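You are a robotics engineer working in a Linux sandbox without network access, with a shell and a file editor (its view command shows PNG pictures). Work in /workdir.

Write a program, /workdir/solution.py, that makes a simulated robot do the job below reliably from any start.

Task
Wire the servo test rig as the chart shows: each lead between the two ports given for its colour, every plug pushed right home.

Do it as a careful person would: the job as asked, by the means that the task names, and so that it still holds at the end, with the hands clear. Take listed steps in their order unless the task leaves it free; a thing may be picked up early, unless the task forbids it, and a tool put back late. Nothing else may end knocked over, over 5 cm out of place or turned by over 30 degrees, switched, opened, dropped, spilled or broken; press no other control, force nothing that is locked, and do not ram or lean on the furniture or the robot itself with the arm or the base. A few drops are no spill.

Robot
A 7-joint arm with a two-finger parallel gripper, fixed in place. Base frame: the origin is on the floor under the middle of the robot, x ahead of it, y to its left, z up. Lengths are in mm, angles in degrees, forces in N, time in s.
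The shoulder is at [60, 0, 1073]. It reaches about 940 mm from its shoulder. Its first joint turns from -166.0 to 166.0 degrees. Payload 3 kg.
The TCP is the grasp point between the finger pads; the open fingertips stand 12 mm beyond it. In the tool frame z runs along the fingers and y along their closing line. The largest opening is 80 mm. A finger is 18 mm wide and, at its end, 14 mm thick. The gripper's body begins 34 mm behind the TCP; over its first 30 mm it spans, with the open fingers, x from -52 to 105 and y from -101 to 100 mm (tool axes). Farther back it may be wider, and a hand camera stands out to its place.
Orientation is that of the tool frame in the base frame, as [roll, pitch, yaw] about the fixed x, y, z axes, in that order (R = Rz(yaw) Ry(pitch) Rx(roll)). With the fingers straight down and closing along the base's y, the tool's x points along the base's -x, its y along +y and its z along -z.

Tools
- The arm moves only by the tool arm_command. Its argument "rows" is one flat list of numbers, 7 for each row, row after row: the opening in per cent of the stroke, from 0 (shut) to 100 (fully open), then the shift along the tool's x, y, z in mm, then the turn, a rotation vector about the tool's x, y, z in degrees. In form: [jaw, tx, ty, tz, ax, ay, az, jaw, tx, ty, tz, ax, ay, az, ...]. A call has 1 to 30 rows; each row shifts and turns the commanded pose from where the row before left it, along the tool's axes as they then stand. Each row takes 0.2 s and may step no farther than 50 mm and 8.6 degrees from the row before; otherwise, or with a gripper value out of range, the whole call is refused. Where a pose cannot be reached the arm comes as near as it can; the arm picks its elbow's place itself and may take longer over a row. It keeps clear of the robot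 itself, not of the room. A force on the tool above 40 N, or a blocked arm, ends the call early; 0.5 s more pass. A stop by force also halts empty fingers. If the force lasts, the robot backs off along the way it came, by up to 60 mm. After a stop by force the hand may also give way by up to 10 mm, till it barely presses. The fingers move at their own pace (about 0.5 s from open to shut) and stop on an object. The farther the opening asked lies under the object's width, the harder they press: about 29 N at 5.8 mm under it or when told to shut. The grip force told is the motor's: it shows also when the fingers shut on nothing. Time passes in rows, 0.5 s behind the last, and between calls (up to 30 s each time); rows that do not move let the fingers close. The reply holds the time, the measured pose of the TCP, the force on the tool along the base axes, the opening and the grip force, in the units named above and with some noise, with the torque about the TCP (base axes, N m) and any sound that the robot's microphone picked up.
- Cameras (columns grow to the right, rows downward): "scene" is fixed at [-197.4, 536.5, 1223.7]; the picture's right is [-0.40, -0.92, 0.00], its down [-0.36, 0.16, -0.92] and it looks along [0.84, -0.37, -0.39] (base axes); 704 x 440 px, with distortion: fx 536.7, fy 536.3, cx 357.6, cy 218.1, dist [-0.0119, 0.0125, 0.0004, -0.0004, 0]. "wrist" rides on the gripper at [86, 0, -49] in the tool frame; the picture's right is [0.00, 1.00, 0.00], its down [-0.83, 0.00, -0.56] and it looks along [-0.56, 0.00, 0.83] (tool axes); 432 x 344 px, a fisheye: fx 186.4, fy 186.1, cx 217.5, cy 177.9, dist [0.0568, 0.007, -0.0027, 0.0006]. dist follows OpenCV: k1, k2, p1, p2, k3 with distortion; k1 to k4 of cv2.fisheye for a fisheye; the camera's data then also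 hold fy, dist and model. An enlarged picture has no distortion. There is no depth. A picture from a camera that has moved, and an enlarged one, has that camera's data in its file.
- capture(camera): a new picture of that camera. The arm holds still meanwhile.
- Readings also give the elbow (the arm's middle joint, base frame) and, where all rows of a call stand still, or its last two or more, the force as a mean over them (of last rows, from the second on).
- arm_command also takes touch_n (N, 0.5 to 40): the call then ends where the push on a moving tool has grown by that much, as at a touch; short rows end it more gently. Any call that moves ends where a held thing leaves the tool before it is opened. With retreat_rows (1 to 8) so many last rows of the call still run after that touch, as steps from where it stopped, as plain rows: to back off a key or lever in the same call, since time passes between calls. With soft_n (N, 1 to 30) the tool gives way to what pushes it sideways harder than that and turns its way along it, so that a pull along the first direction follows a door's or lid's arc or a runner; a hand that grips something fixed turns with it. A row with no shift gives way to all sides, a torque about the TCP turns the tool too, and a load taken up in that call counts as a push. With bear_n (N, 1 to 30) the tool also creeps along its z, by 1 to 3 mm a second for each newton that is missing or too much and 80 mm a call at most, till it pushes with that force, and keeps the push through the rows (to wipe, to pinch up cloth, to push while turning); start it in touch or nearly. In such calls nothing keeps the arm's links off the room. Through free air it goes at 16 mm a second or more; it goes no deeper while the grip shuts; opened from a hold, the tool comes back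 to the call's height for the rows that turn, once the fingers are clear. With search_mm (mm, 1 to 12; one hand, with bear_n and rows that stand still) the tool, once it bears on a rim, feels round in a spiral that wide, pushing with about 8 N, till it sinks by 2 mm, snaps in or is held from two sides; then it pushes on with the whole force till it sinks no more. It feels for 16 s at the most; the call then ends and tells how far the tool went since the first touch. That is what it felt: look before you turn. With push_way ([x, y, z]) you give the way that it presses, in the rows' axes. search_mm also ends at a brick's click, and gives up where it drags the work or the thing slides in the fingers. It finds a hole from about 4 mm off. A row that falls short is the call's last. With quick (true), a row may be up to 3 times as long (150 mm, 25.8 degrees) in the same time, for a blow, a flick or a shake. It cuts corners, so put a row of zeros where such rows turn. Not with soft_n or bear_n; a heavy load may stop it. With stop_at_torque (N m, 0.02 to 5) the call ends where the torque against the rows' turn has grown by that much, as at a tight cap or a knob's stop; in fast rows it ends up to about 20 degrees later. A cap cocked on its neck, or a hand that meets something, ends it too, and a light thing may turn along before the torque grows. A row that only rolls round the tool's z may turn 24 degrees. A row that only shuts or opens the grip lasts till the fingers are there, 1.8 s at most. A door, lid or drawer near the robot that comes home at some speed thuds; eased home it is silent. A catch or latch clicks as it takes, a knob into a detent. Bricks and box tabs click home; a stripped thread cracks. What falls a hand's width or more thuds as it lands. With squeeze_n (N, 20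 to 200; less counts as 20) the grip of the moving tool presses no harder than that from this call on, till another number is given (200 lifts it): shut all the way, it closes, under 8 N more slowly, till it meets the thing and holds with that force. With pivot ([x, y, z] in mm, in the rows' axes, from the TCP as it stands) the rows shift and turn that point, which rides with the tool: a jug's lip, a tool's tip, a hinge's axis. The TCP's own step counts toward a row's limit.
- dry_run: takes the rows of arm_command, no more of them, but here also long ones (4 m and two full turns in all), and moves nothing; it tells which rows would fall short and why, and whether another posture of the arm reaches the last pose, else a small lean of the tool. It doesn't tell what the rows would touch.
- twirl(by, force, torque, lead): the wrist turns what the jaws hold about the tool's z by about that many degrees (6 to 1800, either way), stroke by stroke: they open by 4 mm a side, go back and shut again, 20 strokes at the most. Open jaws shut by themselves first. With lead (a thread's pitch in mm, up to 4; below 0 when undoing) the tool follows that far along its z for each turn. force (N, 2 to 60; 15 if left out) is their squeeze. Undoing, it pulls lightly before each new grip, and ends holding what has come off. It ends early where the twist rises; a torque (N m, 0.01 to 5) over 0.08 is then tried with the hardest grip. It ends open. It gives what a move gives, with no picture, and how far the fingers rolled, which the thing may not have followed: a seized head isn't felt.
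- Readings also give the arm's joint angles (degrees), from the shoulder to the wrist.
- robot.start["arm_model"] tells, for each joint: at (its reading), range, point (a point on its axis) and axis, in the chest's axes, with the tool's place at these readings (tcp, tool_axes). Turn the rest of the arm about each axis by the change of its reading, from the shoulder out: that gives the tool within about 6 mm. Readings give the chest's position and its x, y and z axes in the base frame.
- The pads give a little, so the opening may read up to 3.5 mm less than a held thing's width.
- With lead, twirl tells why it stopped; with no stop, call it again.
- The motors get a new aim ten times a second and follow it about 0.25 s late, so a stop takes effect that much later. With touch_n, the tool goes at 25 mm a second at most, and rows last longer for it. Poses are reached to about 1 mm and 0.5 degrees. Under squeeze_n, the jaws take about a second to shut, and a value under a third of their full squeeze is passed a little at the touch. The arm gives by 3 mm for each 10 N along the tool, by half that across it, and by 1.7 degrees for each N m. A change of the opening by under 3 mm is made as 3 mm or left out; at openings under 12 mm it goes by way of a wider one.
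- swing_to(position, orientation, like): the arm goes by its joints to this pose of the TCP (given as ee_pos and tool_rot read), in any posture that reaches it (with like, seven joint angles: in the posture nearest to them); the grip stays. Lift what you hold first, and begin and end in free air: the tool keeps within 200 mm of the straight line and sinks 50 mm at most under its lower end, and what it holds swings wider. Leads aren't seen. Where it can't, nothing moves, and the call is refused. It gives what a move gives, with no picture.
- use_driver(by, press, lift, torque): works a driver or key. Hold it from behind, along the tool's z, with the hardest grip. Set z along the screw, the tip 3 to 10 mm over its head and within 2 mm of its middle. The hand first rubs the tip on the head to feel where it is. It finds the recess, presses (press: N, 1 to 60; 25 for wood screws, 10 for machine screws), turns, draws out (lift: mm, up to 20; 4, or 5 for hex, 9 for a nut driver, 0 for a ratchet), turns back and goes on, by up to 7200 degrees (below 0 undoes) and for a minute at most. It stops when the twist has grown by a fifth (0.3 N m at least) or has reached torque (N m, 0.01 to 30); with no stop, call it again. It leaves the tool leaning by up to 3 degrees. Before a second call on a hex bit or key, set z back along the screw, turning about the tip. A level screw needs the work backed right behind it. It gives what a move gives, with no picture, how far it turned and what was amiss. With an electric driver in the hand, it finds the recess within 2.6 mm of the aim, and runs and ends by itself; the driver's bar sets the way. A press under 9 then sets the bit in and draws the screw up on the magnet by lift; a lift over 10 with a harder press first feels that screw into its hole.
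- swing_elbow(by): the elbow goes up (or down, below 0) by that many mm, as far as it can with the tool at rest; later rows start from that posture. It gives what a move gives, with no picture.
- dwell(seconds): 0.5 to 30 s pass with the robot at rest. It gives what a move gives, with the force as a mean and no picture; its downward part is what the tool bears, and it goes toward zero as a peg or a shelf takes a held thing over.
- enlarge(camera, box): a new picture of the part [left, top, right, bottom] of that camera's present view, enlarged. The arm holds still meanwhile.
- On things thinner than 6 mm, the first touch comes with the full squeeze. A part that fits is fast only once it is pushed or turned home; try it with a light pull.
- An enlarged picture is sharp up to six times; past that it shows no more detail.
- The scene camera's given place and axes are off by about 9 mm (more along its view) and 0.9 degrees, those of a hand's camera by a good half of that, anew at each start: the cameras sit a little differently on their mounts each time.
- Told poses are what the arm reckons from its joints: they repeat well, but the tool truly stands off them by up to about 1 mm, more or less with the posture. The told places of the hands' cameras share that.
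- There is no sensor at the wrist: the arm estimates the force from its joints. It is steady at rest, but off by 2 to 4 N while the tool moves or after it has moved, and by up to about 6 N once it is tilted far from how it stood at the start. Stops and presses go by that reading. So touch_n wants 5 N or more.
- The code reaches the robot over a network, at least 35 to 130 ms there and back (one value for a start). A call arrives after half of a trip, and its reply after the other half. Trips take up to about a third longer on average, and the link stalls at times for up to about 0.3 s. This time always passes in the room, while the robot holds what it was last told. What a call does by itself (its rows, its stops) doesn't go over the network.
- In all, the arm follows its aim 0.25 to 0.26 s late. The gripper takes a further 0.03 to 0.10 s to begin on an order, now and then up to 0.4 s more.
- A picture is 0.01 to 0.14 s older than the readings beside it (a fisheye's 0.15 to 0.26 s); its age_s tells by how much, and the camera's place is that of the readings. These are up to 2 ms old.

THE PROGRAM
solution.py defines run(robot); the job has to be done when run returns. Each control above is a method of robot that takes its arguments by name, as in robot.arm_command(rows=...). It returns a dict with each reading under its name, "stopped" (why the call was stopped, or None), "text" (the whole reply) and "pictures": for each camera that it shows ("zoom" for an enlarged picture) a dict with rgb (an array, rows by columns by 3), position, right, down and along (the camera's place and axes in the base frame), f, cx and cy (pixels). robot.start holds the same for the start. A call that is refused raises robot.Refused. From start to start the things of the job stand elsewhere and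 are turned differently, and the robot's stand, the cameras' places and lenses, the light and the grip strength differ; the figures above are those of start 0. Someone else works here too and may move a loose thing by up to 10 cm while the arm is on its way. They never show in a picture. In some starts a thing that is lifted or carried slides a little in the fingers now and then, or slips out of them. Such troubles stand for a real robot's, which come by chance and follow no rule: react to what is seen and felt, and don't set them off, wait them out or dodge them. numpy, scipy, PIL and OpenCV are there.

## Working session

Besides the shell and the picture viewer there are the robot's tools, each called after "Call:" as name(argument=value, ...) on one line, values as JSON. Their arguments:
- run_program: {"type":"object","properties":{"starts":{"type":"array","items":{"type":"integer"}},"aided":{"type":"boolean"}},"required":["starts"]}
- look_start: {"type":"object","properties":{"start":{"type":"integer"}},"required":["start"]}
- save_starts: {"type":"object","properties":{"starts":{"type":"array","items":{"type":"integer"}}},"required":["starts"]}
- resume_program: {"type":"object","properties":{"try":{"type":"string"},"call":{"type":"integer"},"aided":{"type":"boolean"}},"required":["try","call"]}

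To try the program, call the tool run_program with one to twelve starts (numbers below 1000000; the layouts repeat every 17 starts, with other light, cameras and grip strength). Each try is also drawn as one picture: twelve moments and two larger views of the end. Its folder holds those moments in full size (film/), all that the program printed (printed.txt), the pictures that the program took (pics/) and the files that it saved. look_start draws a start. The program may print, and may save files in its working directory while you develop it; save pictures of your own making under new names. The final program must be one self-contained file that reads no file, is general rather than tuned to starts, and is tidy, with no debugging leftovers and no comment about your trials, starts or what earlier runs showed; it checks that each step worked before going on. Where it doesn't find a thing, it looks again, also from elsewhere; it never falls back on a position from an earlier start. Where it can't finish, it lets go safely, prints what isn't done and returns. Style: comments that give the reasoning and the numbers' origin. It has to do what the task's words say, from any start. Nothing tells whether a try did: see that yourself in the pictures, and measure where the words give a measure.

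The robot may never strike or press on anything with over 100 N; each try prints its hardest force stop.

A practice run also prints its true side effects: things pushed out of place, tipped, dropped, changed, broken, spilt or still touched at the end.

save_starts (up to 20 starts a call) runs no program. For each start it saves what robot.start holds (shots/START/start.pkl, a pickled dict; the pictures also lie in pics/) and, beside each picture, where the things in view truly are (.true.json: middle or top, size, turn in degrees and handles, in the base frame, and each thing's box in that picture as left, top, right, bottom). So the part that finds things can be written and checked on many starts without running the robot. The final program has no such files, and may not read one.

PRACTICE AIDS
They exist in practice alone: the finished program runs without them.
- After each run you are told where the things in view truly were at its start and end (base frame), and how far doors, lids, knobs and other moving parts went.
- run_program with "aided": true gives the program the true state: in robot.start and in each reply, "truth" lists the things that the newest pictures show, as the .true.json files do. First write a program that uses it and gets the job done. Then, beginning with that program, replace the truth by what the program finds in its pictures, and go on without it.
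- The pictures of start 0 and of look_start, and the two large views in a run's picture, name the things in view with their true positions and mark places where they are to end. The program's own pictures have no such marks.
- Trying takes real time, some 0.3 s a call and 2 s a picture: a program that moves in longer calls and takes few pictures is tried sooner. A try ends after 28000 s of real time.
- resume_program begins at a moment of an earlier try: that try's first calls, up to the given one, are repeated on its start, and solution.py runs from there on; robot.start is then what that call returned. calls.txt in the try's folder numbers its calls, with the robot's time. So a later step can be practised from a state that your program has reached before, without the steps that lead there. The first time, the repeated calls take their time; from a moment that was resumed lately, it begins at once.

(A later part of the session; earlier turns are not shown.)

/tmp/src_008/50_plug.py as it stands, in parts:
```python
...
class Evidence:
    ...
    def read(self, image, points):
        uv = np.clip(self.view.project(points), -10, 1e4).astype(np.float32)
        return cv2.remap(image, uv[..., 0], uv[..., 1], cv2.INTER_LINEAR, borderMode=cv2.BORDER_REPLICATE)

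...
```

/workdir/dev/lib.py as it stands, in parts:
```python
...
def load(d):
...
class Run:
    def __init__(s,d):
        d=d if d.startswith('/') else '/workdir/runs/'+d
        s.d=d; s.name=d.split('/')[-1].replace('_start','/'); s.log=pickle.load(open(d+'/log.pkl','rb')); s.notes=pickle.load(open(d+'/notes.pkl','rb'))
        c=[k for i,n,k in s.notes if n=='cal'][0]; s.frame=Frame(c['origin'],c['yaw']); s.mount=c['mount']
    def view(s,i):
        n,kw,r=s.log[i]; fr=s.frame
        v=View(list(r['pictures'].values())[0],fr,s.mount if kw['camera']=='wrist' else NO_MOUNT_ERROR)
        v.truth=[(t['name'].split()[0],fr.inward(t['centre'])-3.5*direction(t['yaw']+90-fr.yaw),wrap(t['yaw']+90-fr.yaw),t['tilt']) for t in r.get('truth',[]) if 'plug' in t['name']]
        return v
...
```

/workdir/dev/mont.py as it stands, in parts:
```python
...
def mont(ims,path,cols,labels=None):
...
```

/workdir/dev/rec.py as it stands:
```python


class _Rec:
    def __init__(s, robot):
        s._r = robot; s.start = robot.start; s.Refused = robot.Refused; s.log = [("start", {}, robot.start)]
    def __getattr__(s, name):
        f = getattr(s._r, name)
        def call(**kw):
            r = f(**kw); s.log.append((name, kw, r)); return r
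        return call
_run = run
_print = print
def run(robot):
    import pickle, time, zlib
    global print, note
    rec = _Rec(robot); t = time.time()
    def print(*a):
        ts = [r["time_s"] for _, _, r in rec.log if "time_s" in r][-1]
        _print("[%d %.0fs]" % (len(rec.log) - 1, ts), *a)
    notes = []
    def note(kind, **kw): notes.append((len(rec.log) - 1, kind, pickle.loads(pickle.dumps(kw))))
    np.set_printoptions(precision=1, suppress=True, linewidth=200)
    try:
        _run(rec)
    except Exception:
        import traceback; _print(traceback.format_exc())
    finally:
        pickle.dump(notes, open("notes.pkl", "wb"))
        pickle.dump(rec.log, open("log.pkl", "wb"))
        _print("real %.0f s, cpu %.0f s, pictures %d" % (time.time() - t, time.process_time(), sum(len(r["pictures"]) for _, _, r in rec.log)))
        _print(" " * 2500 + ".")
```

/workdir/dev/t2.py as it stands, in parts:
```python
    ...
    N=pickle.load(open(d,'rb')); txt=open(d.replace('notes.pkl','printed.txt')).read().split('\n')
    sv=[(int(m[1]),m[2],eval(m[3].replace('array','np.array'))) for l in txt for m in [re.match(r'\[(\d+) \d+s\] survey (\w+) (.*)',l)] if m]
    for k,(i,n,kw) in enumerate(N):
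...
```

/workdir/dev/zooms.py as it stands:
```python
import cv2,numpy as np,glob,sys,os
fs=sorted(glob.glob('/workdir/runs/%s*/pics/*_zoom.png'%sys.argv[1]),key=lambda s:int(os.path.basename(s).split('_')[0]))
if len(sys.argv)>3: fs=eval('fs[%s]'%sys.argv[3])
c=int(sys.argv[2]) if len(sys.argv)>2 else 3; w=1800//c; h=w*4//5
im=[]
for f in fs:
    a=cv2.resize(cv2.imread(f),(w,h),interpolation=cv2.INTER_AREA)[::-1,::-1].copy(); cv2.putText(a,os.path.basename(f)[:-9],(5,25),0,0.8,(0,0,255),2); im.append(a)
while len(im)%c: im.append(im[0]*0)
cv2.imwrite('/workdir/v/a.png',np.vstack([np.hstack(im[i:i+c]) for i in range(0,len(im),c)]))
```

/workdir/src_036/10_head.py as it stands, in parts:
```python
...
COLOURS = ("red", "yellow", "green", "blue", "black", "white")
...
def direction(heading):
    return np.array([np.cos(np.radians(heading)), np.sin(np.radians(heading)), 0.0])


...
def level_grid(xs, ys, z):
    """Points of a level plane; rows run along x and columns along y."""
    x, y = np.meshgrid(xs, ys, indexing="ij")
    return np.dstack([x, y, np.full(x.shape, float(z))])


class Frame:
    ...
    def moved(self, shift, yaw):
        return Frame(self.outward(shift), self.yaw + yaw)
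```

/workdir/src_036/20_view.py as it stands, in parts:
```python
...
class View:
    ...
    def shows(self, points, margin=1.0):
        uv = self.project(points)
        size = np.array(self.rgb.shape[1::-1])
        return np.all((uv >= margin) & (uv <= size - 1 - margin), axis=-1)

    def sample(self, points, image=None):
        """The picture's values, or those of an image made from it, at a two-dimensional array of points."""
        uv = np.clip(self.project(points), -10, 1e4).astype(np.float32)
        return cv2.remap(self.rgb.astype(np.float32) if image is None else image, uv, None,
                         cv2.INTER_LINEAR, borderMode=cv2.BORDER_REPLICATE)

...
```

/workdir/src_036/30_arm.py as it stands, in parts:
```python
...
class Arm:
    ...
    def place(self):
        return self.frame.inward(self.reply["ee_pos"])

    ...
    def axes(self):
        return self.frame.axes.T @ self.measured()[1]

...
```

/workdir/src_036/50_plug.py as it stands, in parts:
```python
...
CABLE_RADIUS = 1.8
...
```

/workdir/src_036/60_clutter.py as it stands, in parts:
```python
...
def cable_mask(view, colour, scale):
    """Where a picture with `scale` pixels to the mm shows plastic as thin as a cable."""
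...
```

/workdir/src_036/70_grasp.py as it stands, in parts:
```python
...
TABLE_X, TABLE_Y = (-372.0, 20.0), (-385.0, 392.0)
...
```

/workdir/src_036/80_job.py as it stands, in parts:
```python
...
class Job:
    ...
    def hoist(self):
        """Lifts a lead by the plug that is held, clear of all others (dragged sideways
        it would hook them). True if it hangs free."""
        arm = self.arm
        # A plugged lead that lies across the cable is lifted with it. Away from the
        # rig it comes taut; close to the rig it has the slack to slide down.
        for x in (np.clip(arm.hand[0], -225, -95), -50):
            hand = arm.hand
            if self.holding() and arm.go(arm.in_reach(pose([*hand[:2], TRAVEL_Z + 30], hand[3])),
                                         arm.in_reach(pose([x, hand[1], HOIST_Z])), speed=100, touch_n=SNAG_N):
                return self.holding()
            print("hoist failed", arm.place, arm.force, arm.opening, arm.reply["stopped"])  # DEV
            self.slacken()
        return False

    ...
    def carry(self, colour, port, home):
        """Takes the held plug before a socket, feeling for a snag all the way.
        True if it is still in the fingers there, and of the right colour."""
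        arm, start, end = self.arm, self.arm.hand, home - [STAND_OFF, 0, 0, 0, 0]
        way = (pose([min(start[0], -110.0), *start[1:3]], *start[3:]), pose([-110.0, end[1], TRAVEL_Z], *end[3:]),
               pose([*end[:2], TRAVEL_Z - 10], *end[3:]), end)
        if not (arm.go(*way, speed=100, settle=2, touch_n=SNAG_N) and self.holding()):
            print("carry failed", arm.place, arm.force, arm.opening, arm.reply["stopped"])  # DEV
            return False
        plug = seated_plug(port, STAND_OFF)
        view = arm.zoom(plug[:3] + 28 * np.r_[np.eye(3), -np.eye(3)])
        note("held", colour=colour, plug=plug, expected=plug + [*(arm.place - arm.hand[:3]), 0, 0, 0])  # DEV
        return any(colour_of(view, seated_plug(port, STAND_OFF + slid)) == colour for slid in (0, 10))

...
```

View /workdir/v/a.png

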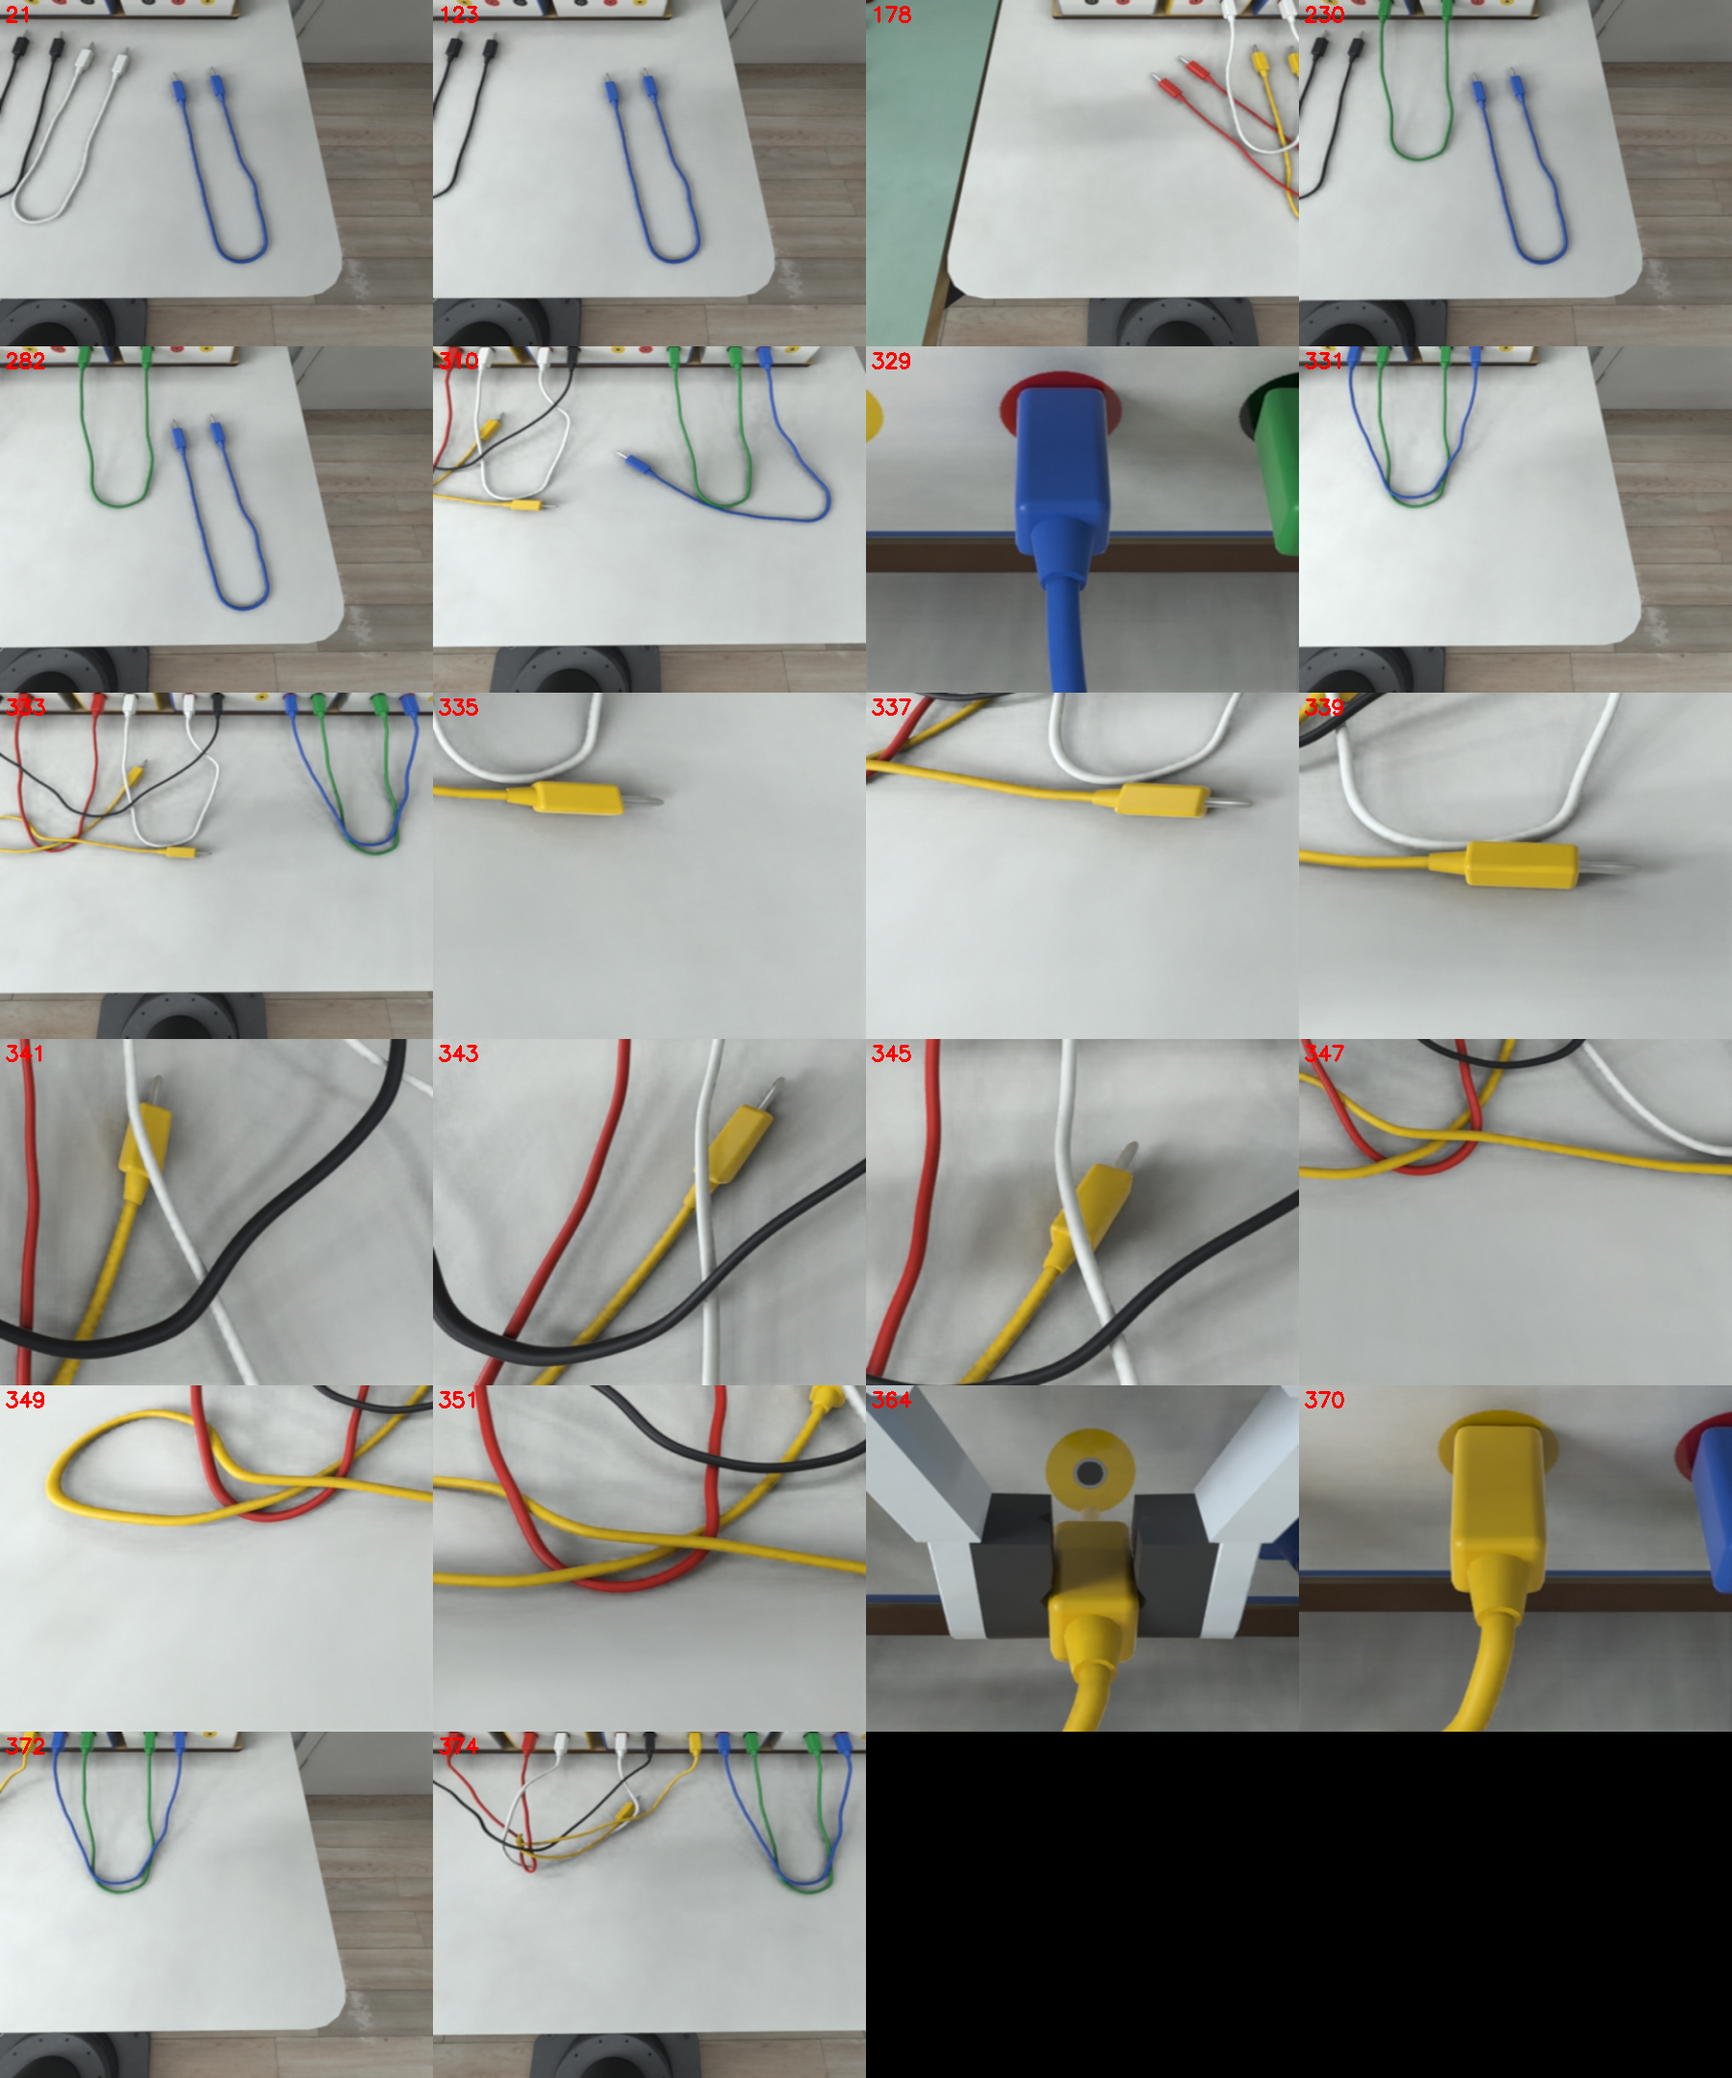

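```bash
cd /workdir; cp -r src src_036; sed -n '/^\[178 /,/^\[230 /p' runs/036_start51015/printed.txt | cut -c1-170 | head -34; cd dev; python3 - <<'E'
from lib import *
r=Run('036_start51015'); ims=[];lab=[]
for i in list(range(14,22))+list(range(172,282)):
    if r.log[i][0]=='enlarge' and r.view(i).place[2]>250 and r.view(i).axes[2,2]<-.7:
        ims.append(r.view(i).rgb[::-1,::-1]); lab.append(i)
mont(ims[:15],'/workdir/v/a.png',5,lab)
E
```

```text
[178 437s] survey red [(array([-100.,  142.,   38.]), 0.77), (array([-129.,  178.,   39.]), 0.76), (array([-257.,   17., -147.]), 0.56), (array([-270.,   68.,   60.]), 0.
[178 437s] survey yellow [(array([-87.,  64.,   1.]), 0.83), (array([ -92.,   19., -183.]), 0.54)]
[178 437s] survey blue [(array([-125., -279.,   11.]), 0.76), (array([-134., -234.,   10.]), 0.75)]
[178 437s] survey black [(array([-59., -80.,  -4.]), 0.78), (array([-58., -35.,  -4.]), 0.76), (array([-368.,  393., -171.]), 0.54), (array([  -5., -207.,   98.]), 0.53)]
[178 437s] ===== red [1, 2]
[184 444s] close [('red', array([-129. ,  176.7,    6.8,   38.6,    0.5,   -0.6]), 0.81), ('red', array([-99.6, 141.1,   6.4,  39.6,   0.6,  -0.6]), 0.79)]
[184 444s] grasp -4 0 [-103.  139.   14.   40.    0.] cost 0.0   True
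[187 452s] down [ 0.  -0.1  0.2] [-0.4 -0.1  0.7] None
[188 453s] shut 11.2 30.6 [-0.4 -0.3  0.5]
[189 457s] lifted True 11.2 [-0.6 -0.1 -1.5]
[192 476s] layout 2 [-180.  240.] [-341.  197.]
[197 505s] entered 8.4 [-8.6 -0.  -1.2] [-5.2  1.3 -2.7] False
[198 508s] bear [-4.8  0.1 -0.7] [-26.2   0.5   3.6] None None
[199 516s] search [-0.5  0.3  0.2] [-13.1   0.1  -1.8] snap stopped in row 10: it sank and bears again, or is held from two sides; the commanded pose is now the measured 
[203 520s] out 2 1.0
[205 522s] survey red [(array([-119.,  390.,   54.]), 0.79)]
[205 522s] ===== red [1]
[211 529s] close [('red', array([-118.4,  388.8,    6.1,   55.1,    0.9,   -0.2]), 0.8)]
[211 529s] grasp -4 0 [-121.  386.   17.   55.    0.] cost 0.8   True
[214 537s] down [ 0.8  0.4 -0.4] [0.5 0.2 0.5] None
[215 538s] shut 11.2 31.4 [0.5 0.2 0.5]
[216 542s] lifted True 11.2 [ 0.1  0.9 -0.7]
[219 555s] entered 10.7 [-6.3  0.1 -0.3] [-4.2  0.6  1.4] False
[220 558s] bear [ 0.9  0.4 -0.9] [-24.3  -1.9   8. ] snap None
[224 562s] out 1 0.75
[230 572s] survey yellow [(array([-226.,   38.,  -92.]), 0.81), (array([-118.,  101.,  -23.]), 0.71), (array([-216.,  168.,   92.]), 0.64)]
```

View /workdir/v/a.png

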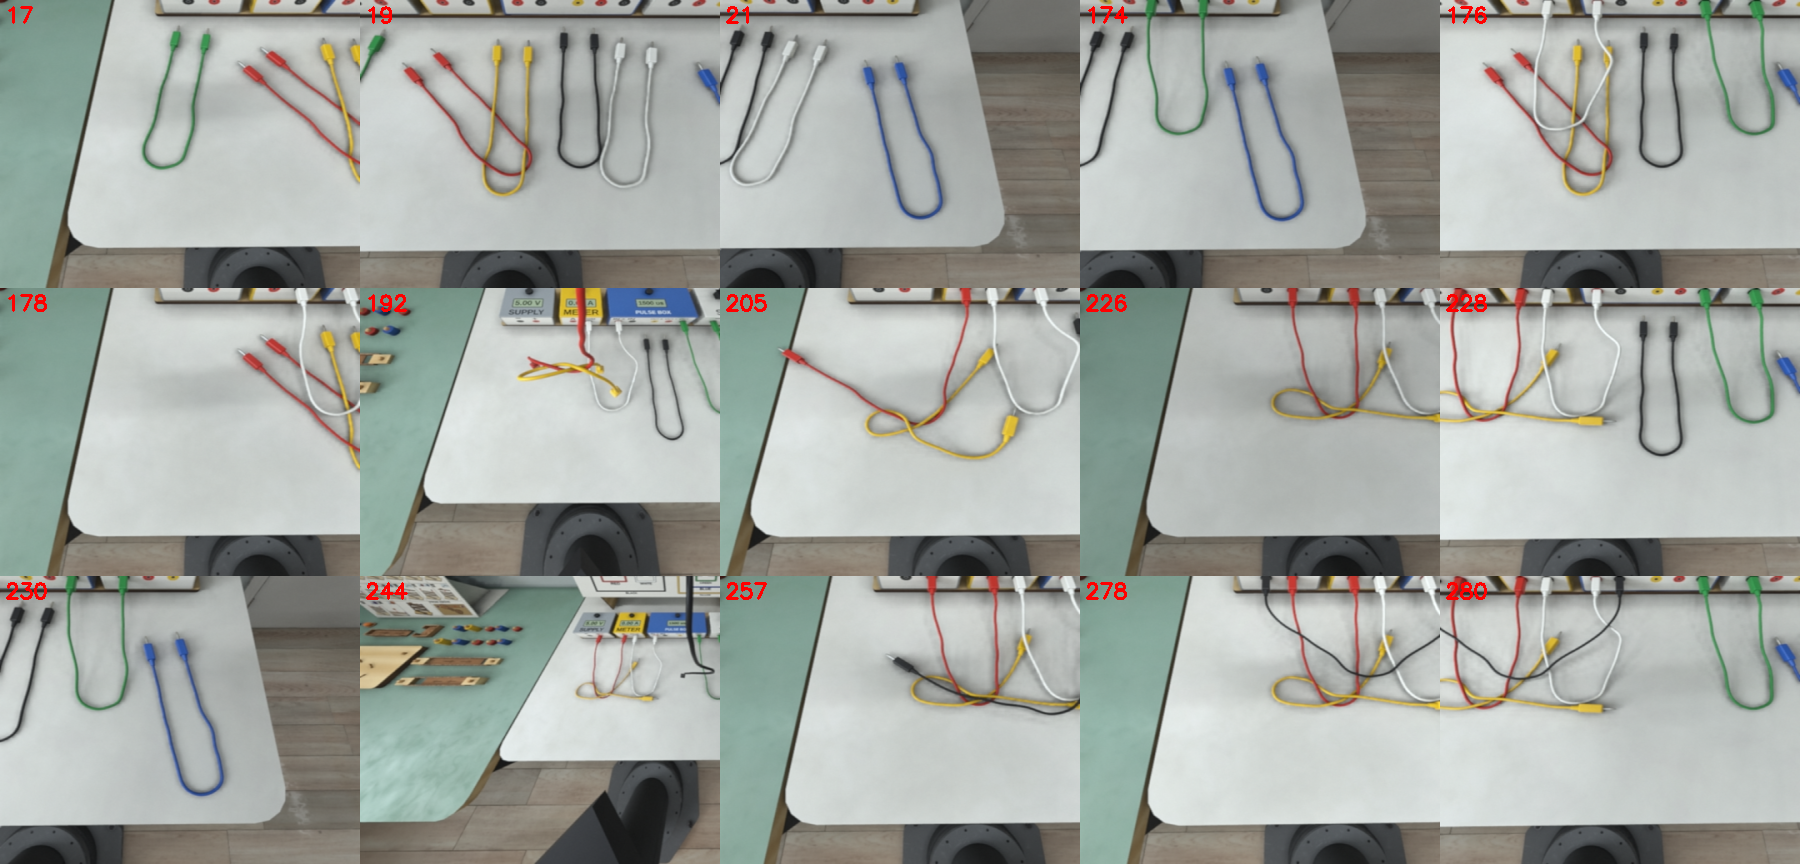

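```bash
cd /workdir
sed -n '/^def plastic_image/,/^def [a-oq-z]/p' src/50_plug.py | head -70; grep -n "def \|class " src/20_view.py
```

```text
def plastic_image(view, colour):
    """A picture that is high on one kind of plastic, scaled so that a step of 1
    is a weak but clear edge."""
    rgb = (view.rgb / view.white()).astype(np.float32)
    if colour == "white":
        # From above, white plastic is 15 to 30 per cent brighter than the table
        # round it. Blue is the channel that saturates last in the sun.
        blue = view.rgb[..., 2].astype(np.float32)
        shrink = min(view.place[2] / abs(view.axes[2, 2]) / view.focal[0], 1.0)      # to a pixel a mm
        small = cv2.resize(blue, None, fx=shrink, fy=shrink, interpolation=cv2.INTER_AREA)
        # The bare table, with its shadows: closing wipes out dark cables, and opening the plugs.
        table = cv2.morphologyEx(cv2.morphologyEx(small, cv2.MORPH_CLOSE, disc(7)), cv2.MORPH_OPEN, disc(23))
        table = cv2.resize(cv2.GaussianBlur(table, (0, 0), 1.0), blue.shape[::-1])
        rise = np.log((blue + 12.0) / (table + 12.0)) / 0.04
        return np.where(rise > 0, rise, 0.4 * np.tanh(rise))
    if colour == "black":
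        return -np.log(rgb.max(2) + 1.5 * np.ptp(rgb, axis=2) + 40) / 0.13
    hue = cv2.cvtColor(cv2.GaussianBlur(rgb, (0, 0), 0.8) / 255, cv2.COLOR_RGB2HSV)[..., 0]
    middle, spread, _ = HUES[colour]
    gate = np.clip(2.5 - 1.5 * np.abs(wrap(hue - middle)) / spread, 0, 1)
    return gate * np.ptp(rgb, axis=2) / (cv2.blur(rgb.max(2), (61, 61)) + 10) / 0.09


class Evidence:
    """What one picture says about plugs of one colour."""

    def __init__(self, view, colour):
        self.view, self.colour = view, colour
        self.image = plastic_image(view, colour).astype(np.float32)
        self.blurred = {}

    def score(self, plugs, width):
        """For each of several like poses, how well (0 to 1) its outline lies on
        edges `width` mm wide with the plastic inside."""
        axes = plug_axes(plugs)
        eye = (self.view.place - plugs[0, :3]) @ axes[0]
        points, normals = outline(eye, top_only=self.colour == "white")
        if len(points) < 6:
            return np.zeros(len(plugs))
        scale = self.view.focal[0] / np.linalg.norm(eye)
        pixels = max(round(2 * width * scale), 2) / 2
        if pixels not in self.blurred:
            self.blurred[pixels] = cv2.GaussianBlur(self.image, (0, 0), 0.7 * pixels)
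        step = normals * pixels / scale
        inside, outside = (self.view.sample(plugs[:, None, :3] + p @ axes.transpose(0, 2, 1), self.blurred[pixels])
                           for p in (points - step, points + step))
        rise = inside - outside
        return np.maximum(rise / (np.abs(rise) + 1), -0.2).mean(1)


def fit_plug(evidence, plug, spread, widths, doubt):
6:class View:
13:    def __init__(self, picture, frame, mount=NO_MOUNT_ERROR):
22:    def project(self, points):
36:    def shows(self, points, margin=1.0):
41:    def sample(self, points, image=None):
47:    def white(self):
61:def colour_masks(rgb, white, pallor=0.0):
```

```bash
cd /workdir/dev; cat > cross.py <<'E'
def crossings(view, xs, ys):
    """For each (upper, lower) pair of colours, on how many square mm of this part of the
    table the upper cable is seen to interrupt a straight run of the lower one."""
    grid = level_grid(xs, ys, 2 * CABLE_RADIUS)
    scale = view.focal[0] / view.place[2]
    masks = np.array([view.sample(grid, cable_mask(view, colour, scale)) for colour in COLOURS])
    shown = np.where(view.shows(grid, 3) & (masks.max(0) > 0.6), masks.argmax(0), -1)
    crossings.shown = shown; crossings.gaps=[]
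    areas = {}
    for i, lower in enumerate(COLOURS):
        bridged = np.zeros(shown.shape, bool)
        for heading in range(0, 180, 10):
            steps = np.outer([-16, -12, -8, 8, 12, 16], direction(heading)[:2]).round().astype(int)
            bridged |= np.all([np.roll(shown == i, step, (0, 1)) for step in steps], axis=0)
        # Beside a cable that only bends, the cable itself is near.
        gaps = bridged & ~ndimage.binary_dilation(shown == i, iterations=DIL)
        crossings.gaps.append(gaps&(shown>=0))
        areas.update({(upper, lower): np.sum(gaps & (shown == j)) for j, upper in enumerate(COLOURS)})
    return areas
E
cat > t.py <<'E'
from lib import *
DIL=1
exec(open('cross.py').read())
ims=[];lab=[]
pal=np.array([[220,0,0],[220,200,0],[0,160,0],[0,0,230],[0,0,0],[255,255,255],[128,128,128]],np.uint8)
for n in ('51015','51024','51023','51014'):
    r=Run('036_start'+n)
    vs=[r.view(i) for i in range(14,24) if r.log[i][0]=='enlarge' and r.view(i).place[2]>250 and r.view(i).axes[2,2]<-.7][-3:]
    v=vs[0 if n=='51014' else 1]; y=v.place[1]/.9; t=time.time()
    a=crossings(v,np.arange(TABLE_X[0],-10),np.arange(y-190,y+190)); print(n,v.rgb.shape,v.focal[0]/v.place[2],{k:int(x) for k,x in a.items() if x},time.time()-t)
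    im=pal[crossings.shown]; im[np.any(crossings.gaps,0)]=(255,0,255)
    ims+=[v.sample(level_grid(np.arange(TABLE_X[0],-10,.5),np.arange(y-190,y+190,.5),4)).astype(np.uint8)[::-1,::-1],im[::-1,::-1]]; lab+=[n,'']
mont(ims,'/workdir/v/a.png',4,lab)
E
python3 t.py
```

```text
51015 (432, 432, 3) 0.9124735800175185 {('yellow', 'red'): 17, ('red', 'yellow'): 37} 0.3125791549682617
51024 (432, 432, 3) 0.9244618412656397 {} 0.2596735954284668
51023 (432, 432, 3) 0.8991120098816194 {('yellow', 'red'): 34, ('red', 'yellow'): 48, ('white', 'black'): 4} 0.25780415534973145
51014 (432, 432, 3) 0.8973075605259785 {('green', 'red'): 22} 0.24812912940979004
```

View /workdir/v/a.png

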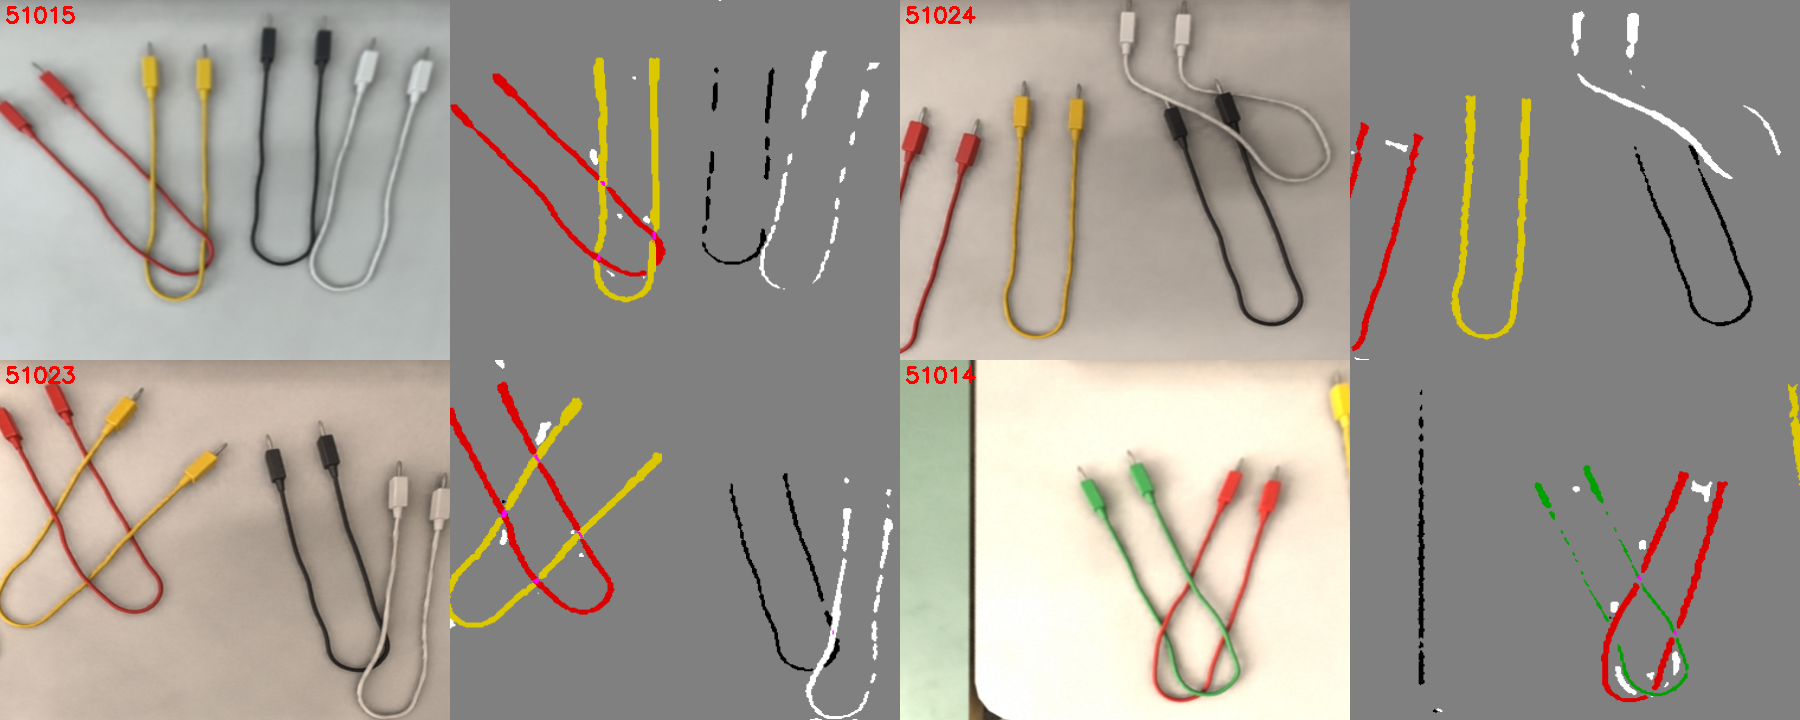

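```bash
cd /workdir/dev; cat > t.py <<'E'
from lib import *
import re
ims=[];lab=[];tot=0;nr=0;keep=[]
for d in sorted(glob.glob('/workdir/runs/0[123]*/notes.pkl')):
    if int(d.split('/')[-2][:3])<12: continue
    N=pickle.load(open(d,'rb')); txt=open(d.replace('notes.pkl','printed.txt')).read().split('\n')
    sv=[(int(m[1]),m[2],eval(m[3].replace('array','np.array'))) for l in txt for m in [re.match(r'\[(\d+) \d+s\] survey (\w+) (.*)',l)] if m]
    L=[(i,kw) for i,n,kw in N if n=='layout']
    if len(L)<4: continue
    nr+=1; r=Run(os.path.dirname(d))
    for i,kw in L:
        tot+=1; moved=[]
        for c in COLOURS:
            b=[x for x in sv if x[0]<i and x[1]==c]; a=[x for x in sv if x[0]>i and x[1]==c]
            if c==kw['colour'] or not a or not b or not a[0][2] or not b[-1][2]: continue
            m=max([min(np.linalg.norm(p[:2]-q[:2]) for q,_ in a[0][2]) for p,s in b[-1][2][:2] if s>.66]+[0])
            if m>60: moved.append(c[:3])
        keep.append((r.name,i,kw['colour'],moved))
        if moved: ims.append(r.view(i).rgb[::-1,::-1]); lab.append('%s L%d %s>%s'%(r.name,int(r.name.split('/')[1])%17,kw['colour'][0],moved[0][0])); 
    hf=sum('hoist failed' in l for l in txt)
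    if hf: print(r.name,'L%d'%(int(r.name.split('/')[1])%17),'hoist failed',hf,'carry failed',sum('carry failed' in l for l in txt))
print(nr,tot,len(ims)); pickle.dump(keep,open('/tmp/hoists.pkl','wb'))
mont(ims[:42],'/workdir/v/a.png',7,lab)
E
python3 t.py
```

```text
015/20 L3 hoist failed 1 carry failed 0
015/46 L12 hoist failed 1 carry failed 0
016/63 L12 hoist failed 1 carry failed 0
029/3102 L8 hoist failed 1 carry failed 0
036/51012 L12 hoist failed 1 carry failed 0
036/51015 L15 hoist failed 22 carry failed 8
036/51041 L7 hoist failed 1 carry failed 0
42 261 22
```

View /workdir/v/a.png

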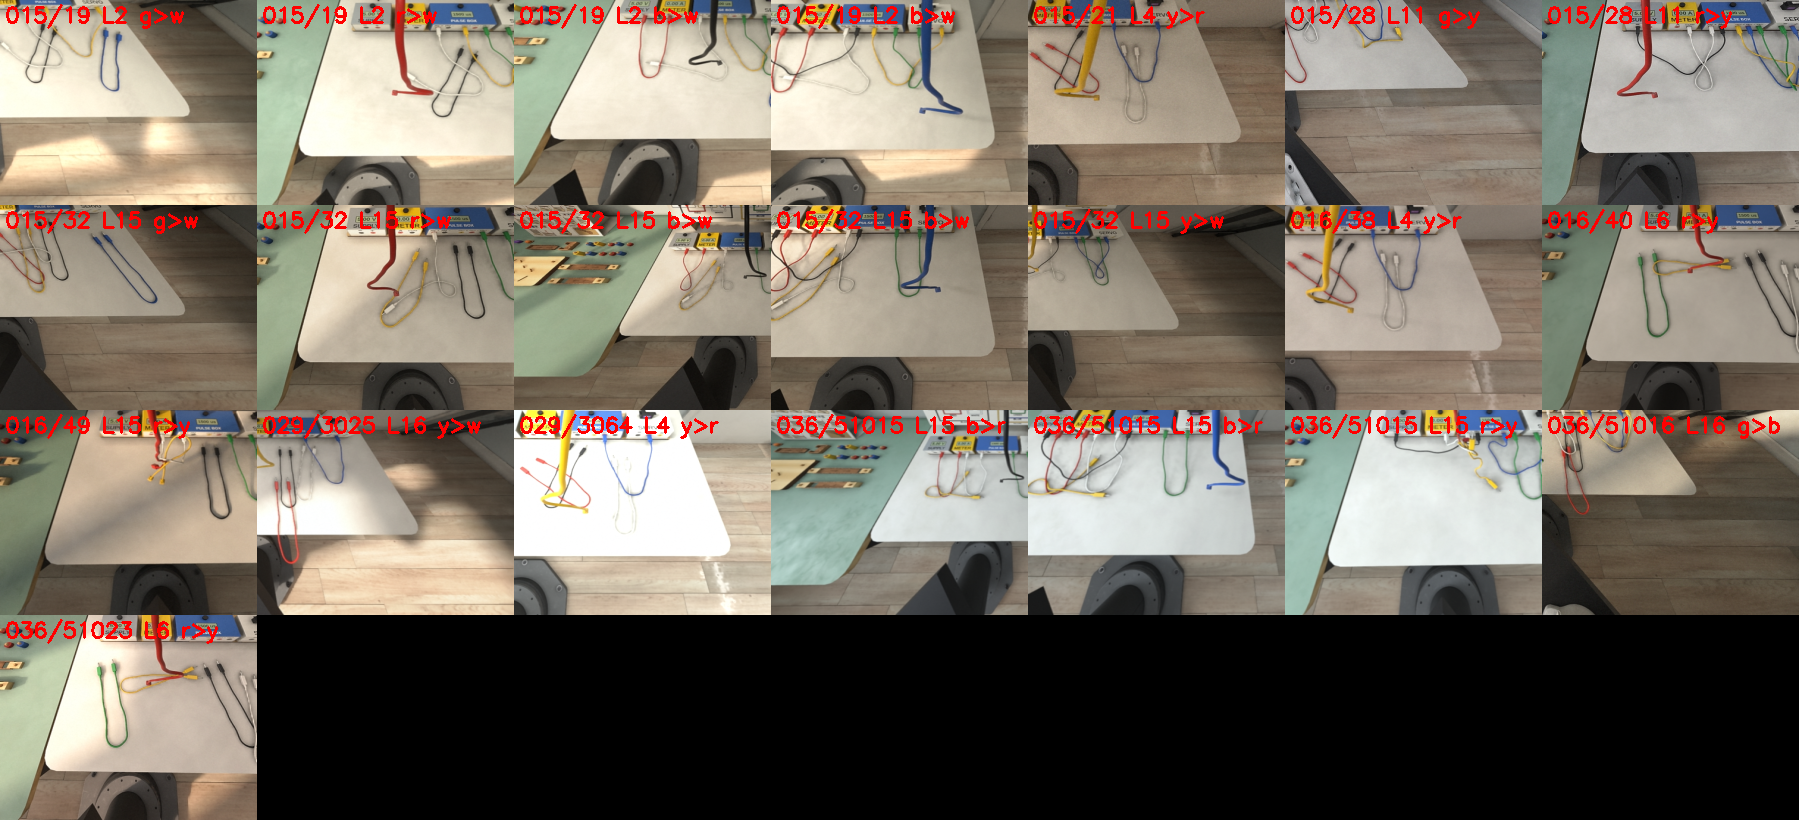

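```bash
cd /workdir; cat dev/resume.py | head -20; python3 dev/resume.py '
def side():
    v=View(arm.robot.log[0][2]["pictures"]["scene"],arm.frame) if "scene" in arm.robot.log[0][2]["pictures"] else arm.capture("scene")
    uv=v.project(np.array([[arm.place[0]-55,arm.place[1],170]]))[0]
    u,w=np.clip(uv,[170,170],[704-170,440-170])
    arm.robot.enlarge(camera="scene",box=[int(u-170),int(w-170),int(u+170),int(w+170)])
    arm.zoom(arm.place+[[-200,-150,-400],[90,150,-400]])
print(arm.hand)
side()
for amp in (20,35,48):
    rows=[[0,0,0,s*amp,0,0,0] for s in (-1,1)*8]
    arm.send(rows+arm.still(6)); print(amp,arm.reply["time_s"],arm.reply["stopped"],arm.reply.get("heard"),arm.opening)
    side()
' 036_start51015
```

```text
# python3 dev/resume.py 'code using job, arm' RUN [RUN..]: harness for resume_program; picks the run by its joint angles
import sys,base64,zlib; sys.path.insert(0,'/workdir/dev')
from lib import *
data=[]
for d in sys.argv[2:]:
    r=Run(d); st={k:v for k,v in r.log[0][2].items() if k not in('truth','pictures')}
    w=dict(r.log[0][2]['pictures']['wrist']); w['rgb']=np.zeros_like(w['rgb']); st['pictures']={'wrist':w}
    states={(x['time_s'],round(x['ee_pos'][0]/3)):i for i,(n,kw,x) in enumerate(r.log) if 'ee_pos' in x}
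    data.append((d,st,r.frame.origin,r.frame.yaw,r.mount,[(i,x['time_s'],x['ee_pos']) for i,(n,kw,x) in enumerate(r.log) if 'ee_pos' in x],[(i,k['port'],k['out']) for i,k in r.of('seated')]))
blob=base64.b64encode(zlib.compress(pickle.dumps(data))).decode()
src=''.join(open(f).read() for f in sorted(glob.glob('/workdir/src/*.py')))
src+='''

def run(robot):
    import pickle,base64,zlib
    data=pickle.loads(zlib.decompress(base64.b64decode("%s")))
    now=robot.start
    _,call,(name,st,o,y,m,_,seen)=min(((abs(t-now["time_s"])+np.linalg.norm(np.subtract(p,now["ee_pos"])),i,d) for d in data for i,t,p in d[5]),key=lambda x:x[0])
    class R: start=st
    arm=Arm(R); arm.robot=robot; arm.reply=now; arm.aim=arm.measured(); arm.frame=Frame(o,y); arm.mount=m
```

Call:
resume_program(try="036_start51015", call=191)

```text
start 51015: the program ran to its end; ended at 492 s after 15 calls; force stops 0; side effects: rig red lead b is still touched; picture: runs/037_start51015/film.png
truly, at the start (base frame, mm): green test lead middle [239.0, 517.0, 742.0]; green test plug middle [330.0, 614.0, 746.0], turned -53.0 degrees; green test plug middle [358.0, 578.0, 746.0], turned -53.0 degrees; red test lead middle [367.0, 356.0, 744.0]; red test plug middle [357.0, 486.0, 746.0], turned -6.0 degrees; red test plug middle [403.0, 481.0, 746.0], turned -6.0 degrees; yellow test lead middle [392.0, 325.0, 744.0]; yellow test plug middle [470.0, 435.0, 746.0], turned -43.0 degrees; yellow test plug middle [501.0, 401.0, 746.0], turned -45.0 degrees; black test lead middle [480.0, 282.0, 742.0]; black test plug middle [560.0, 385.0, 746.0], turned -48.0 degrees; black test plug middle [591.0, 351.0, 746.0], turned -48.0 degrees; white test lead middle [505.0, 219.0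, 742.0]; white test plug middle [602.0, 310.0, 746.0], turned -57.0 degrees; white test plug middle [628.0, 271.0, 746.0], turned -57.0 degrees; blue test lead middle [594.0, 72.0, 742.0]
truly, at the end (base frame, mm): green test lead middle [592.0, 232.0, 759.0]; green test plug middle [652.0, 353.0, 783.0], turned -45.0 degrees; green test plug middle [704.0, 301.0, 783.0], turned -45.0 degrees; red test lead middle [366.0, 450.0, 1087.0]; red test plug middle [363.0, 501.0, 873.0], turned 72.0 degrees; red test plug middle [407.0, 468.0, 1272.0], turned -45.0 degrees; yellow test lead middle [361.0, 420.0, 1024.0]; yellow test plug middle [351.0, 370.0, 933.0], turned -129.0 degrees; yellow test plug middle [389.0, 401.0, 895.0], turned -61.0 degrees; black test lead middle [481.0, 282.0, 742.0]; black test plug middle [560.0, 385.0, 746.0], turned -48.0 degrees; black test plug middle [591.0, 352.0, 746.0], turned -51.0 degrees; white test lead middle [436.0, 393.0, 763.0]; white test plug middle [491.0, 514.0, 783.0], turned -45.0 degrees; white test plug middle [541.0, 463.0, 783.0], turned 53.0 degrees; blue test lead middle [594.0, 72.0, 742.0]
                                                                                                                                                                                                                                                                                                                                                                                                                                                                                                                                                                                                                                                                                                                                                                                                                                                                                                                                                                                                                                                                                                                                                                                                                                                                       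                                                                                                                                                                                                                                                                                                                                                                                                                                                                                                                                                                                                                                                                                                                                                                                                                                                                                                                                                                                                                                                                                                                                                                                                                                                                                                                           .
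```

```bash
cd /workdir; cut -c1-200 runs/037*/printed.txt | head; sed -i 's/\[::-1,::-1\].copy()/.copy()/' dev/zooms.py; python3 dev/zooms.py 037 4 -8:; python3 -c "
import cv2; a=cv2.imread('/workdir/v/a.png'); cv2.imwrite('/workdir/v/a.png',cv2.resize(a,None,fx=.8,fy=.8,interpolation=cv2.INTER_AREA))"
```

```text
[0 0s] resumed 036_start51015 191 {8, 9, 3, 4}
[0 0s] [-111.9  131.2  540.1    0.3   -0. ]
[4 481s] 20 481.4 None None 11.2
[8 486s] 35 486.5 None None 11.2
[12 492s] 48 491.7 None None 11.2
real 23 s, cpu 1 s, pictures 13
                                                                                                                                                                                                        
```

View /workdir/v/a.png

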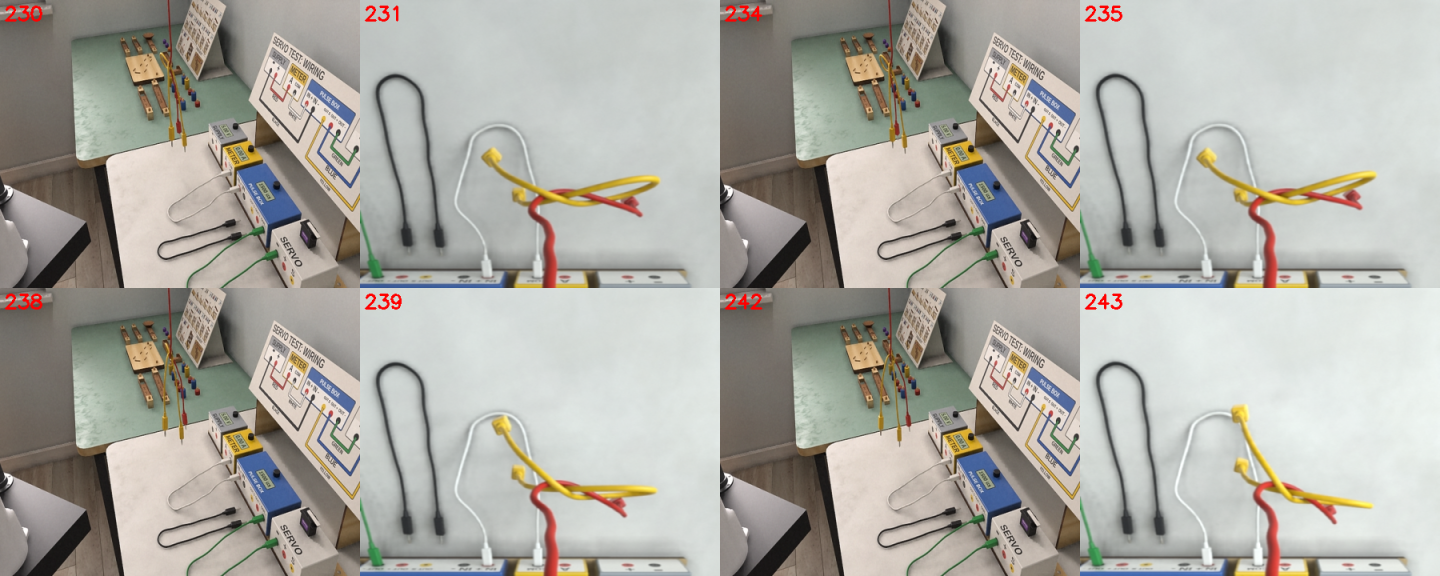

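```bash
cd /workdir; python3 dev/resume.py '
def side():
    arm.robot.enlarge(camera="scene",box=[230,90,530,390])
print(arm.hand)
for z in (300,400,430,450,470,490,510,540,580):
    ok=arm.go(pose([-50,100,z]),speed=100,touch_n=15); arm.send(arm.still(3))
    print(z,ok,arm.place,arm.force,arm.opening,arm.reply.get("heard"))
    if z!=430: side()
' 036_start51015
```

```text
(no output)
```

Call:
resume_program(try="036_start51015", call=360)

```text
start 51015: the program ran to its end; ended at 966 s after 26 calls; force stops 0; side effects: none; picture: runs/038_start51015/film.png
truly, at the start (base frame, mm): green test lead middle [239.0, 517.0, 742.0]; green test plug middle [330.0, 614.0, 746.0], turned -53.0 degrees; green test plug middle [358.0, 578.0, 746.0], turned -53.0 degrees; red test lead middle [367.0, 356.0, 744.0]; red test plug middle [357.0, 486.0, 746.0], turned -6.0 degrees; red test plug middle [403.0, 481.0, 746.0], turned -6.0 degrees; yellow test lead middle [392.0, 325.0, 744.0]; yellow test plug middle [470.0, 435.0, 746.0], turned -43.0 degrees; yellow test plug middle [501.0, 401.0, 746.0], turned -45.0 degrees; black test lead middle [480.0, 282.0, 742.0]; black test plug middle [560.0, 385.0, 746.0], turned -48.0 degrees; black test plug middle [591.0, 351.0, 746.0], turned -48.0 degrees; white test lead middle [505.0, 219.0, 742.0]; white test plug middle [602.0, 310.0, 746.0], turned -57.0 degrees; white test plug middle [628.0, 271.0, 746.0], turned -57.0 degrees; blue test lead middle [594.0, 72.0, 742.0]
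truly, at the end (base frame, mm): green test lead middle [592.0, 232.0, 759.0]; green test plug middle [652.0, 353.0, 783.0], turned -45.0 degrees; green test plug middle [704.0, 301.0, 783.0], turned -45.0 degrees; red test lead middle [301.0, 486.0, 752.0]; red test plug middle [223.0, 637.0, 746.0], turned 8.0 degrees; red test plug middle [459.0, 536.0, 784.0], turned -46.0 degrees; yellow test lead middle [284.0, 419.0, 744.0]; yellow test plug middle [369.0, 314.0, 746.0], turned -139.0 degrees; yellow test plug middle [414.0, 433.0, 746.0], turned -81.0 degrees; black test lead middle [481.0, 282.0, 742.0]; black test plug middle [560.0, 385.0, 746.0], turned -48.0 degrees; black test plug middle [591.0, 352.0, 746.0], turned -51.0 degrees; white test lead middle [430.0, 399.0, 763.0]; white test plug middle [491.0, 514.0, 783.0], turned -45.0 degrees; white test plug middle [541.0, 463.0, 783.0], turned 51.0 degrees; blue test lead middle [594.0, 72.0, 742.0]
                                                                                                                                                                                                                                                                                                                                                                                                                                                                                                                                                                                                                                                                                                                                                                                                                                                                                                                                                                                                                                                                                                                                                                                                                                                                                                                                                                                                                                                                        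                                                                                                                                                                                                                                                                                                                                                                                                                                                                                                                                                                                                                                                                                                                                                                                                                                                                                                                                                                                                                                                                                                                          .
```

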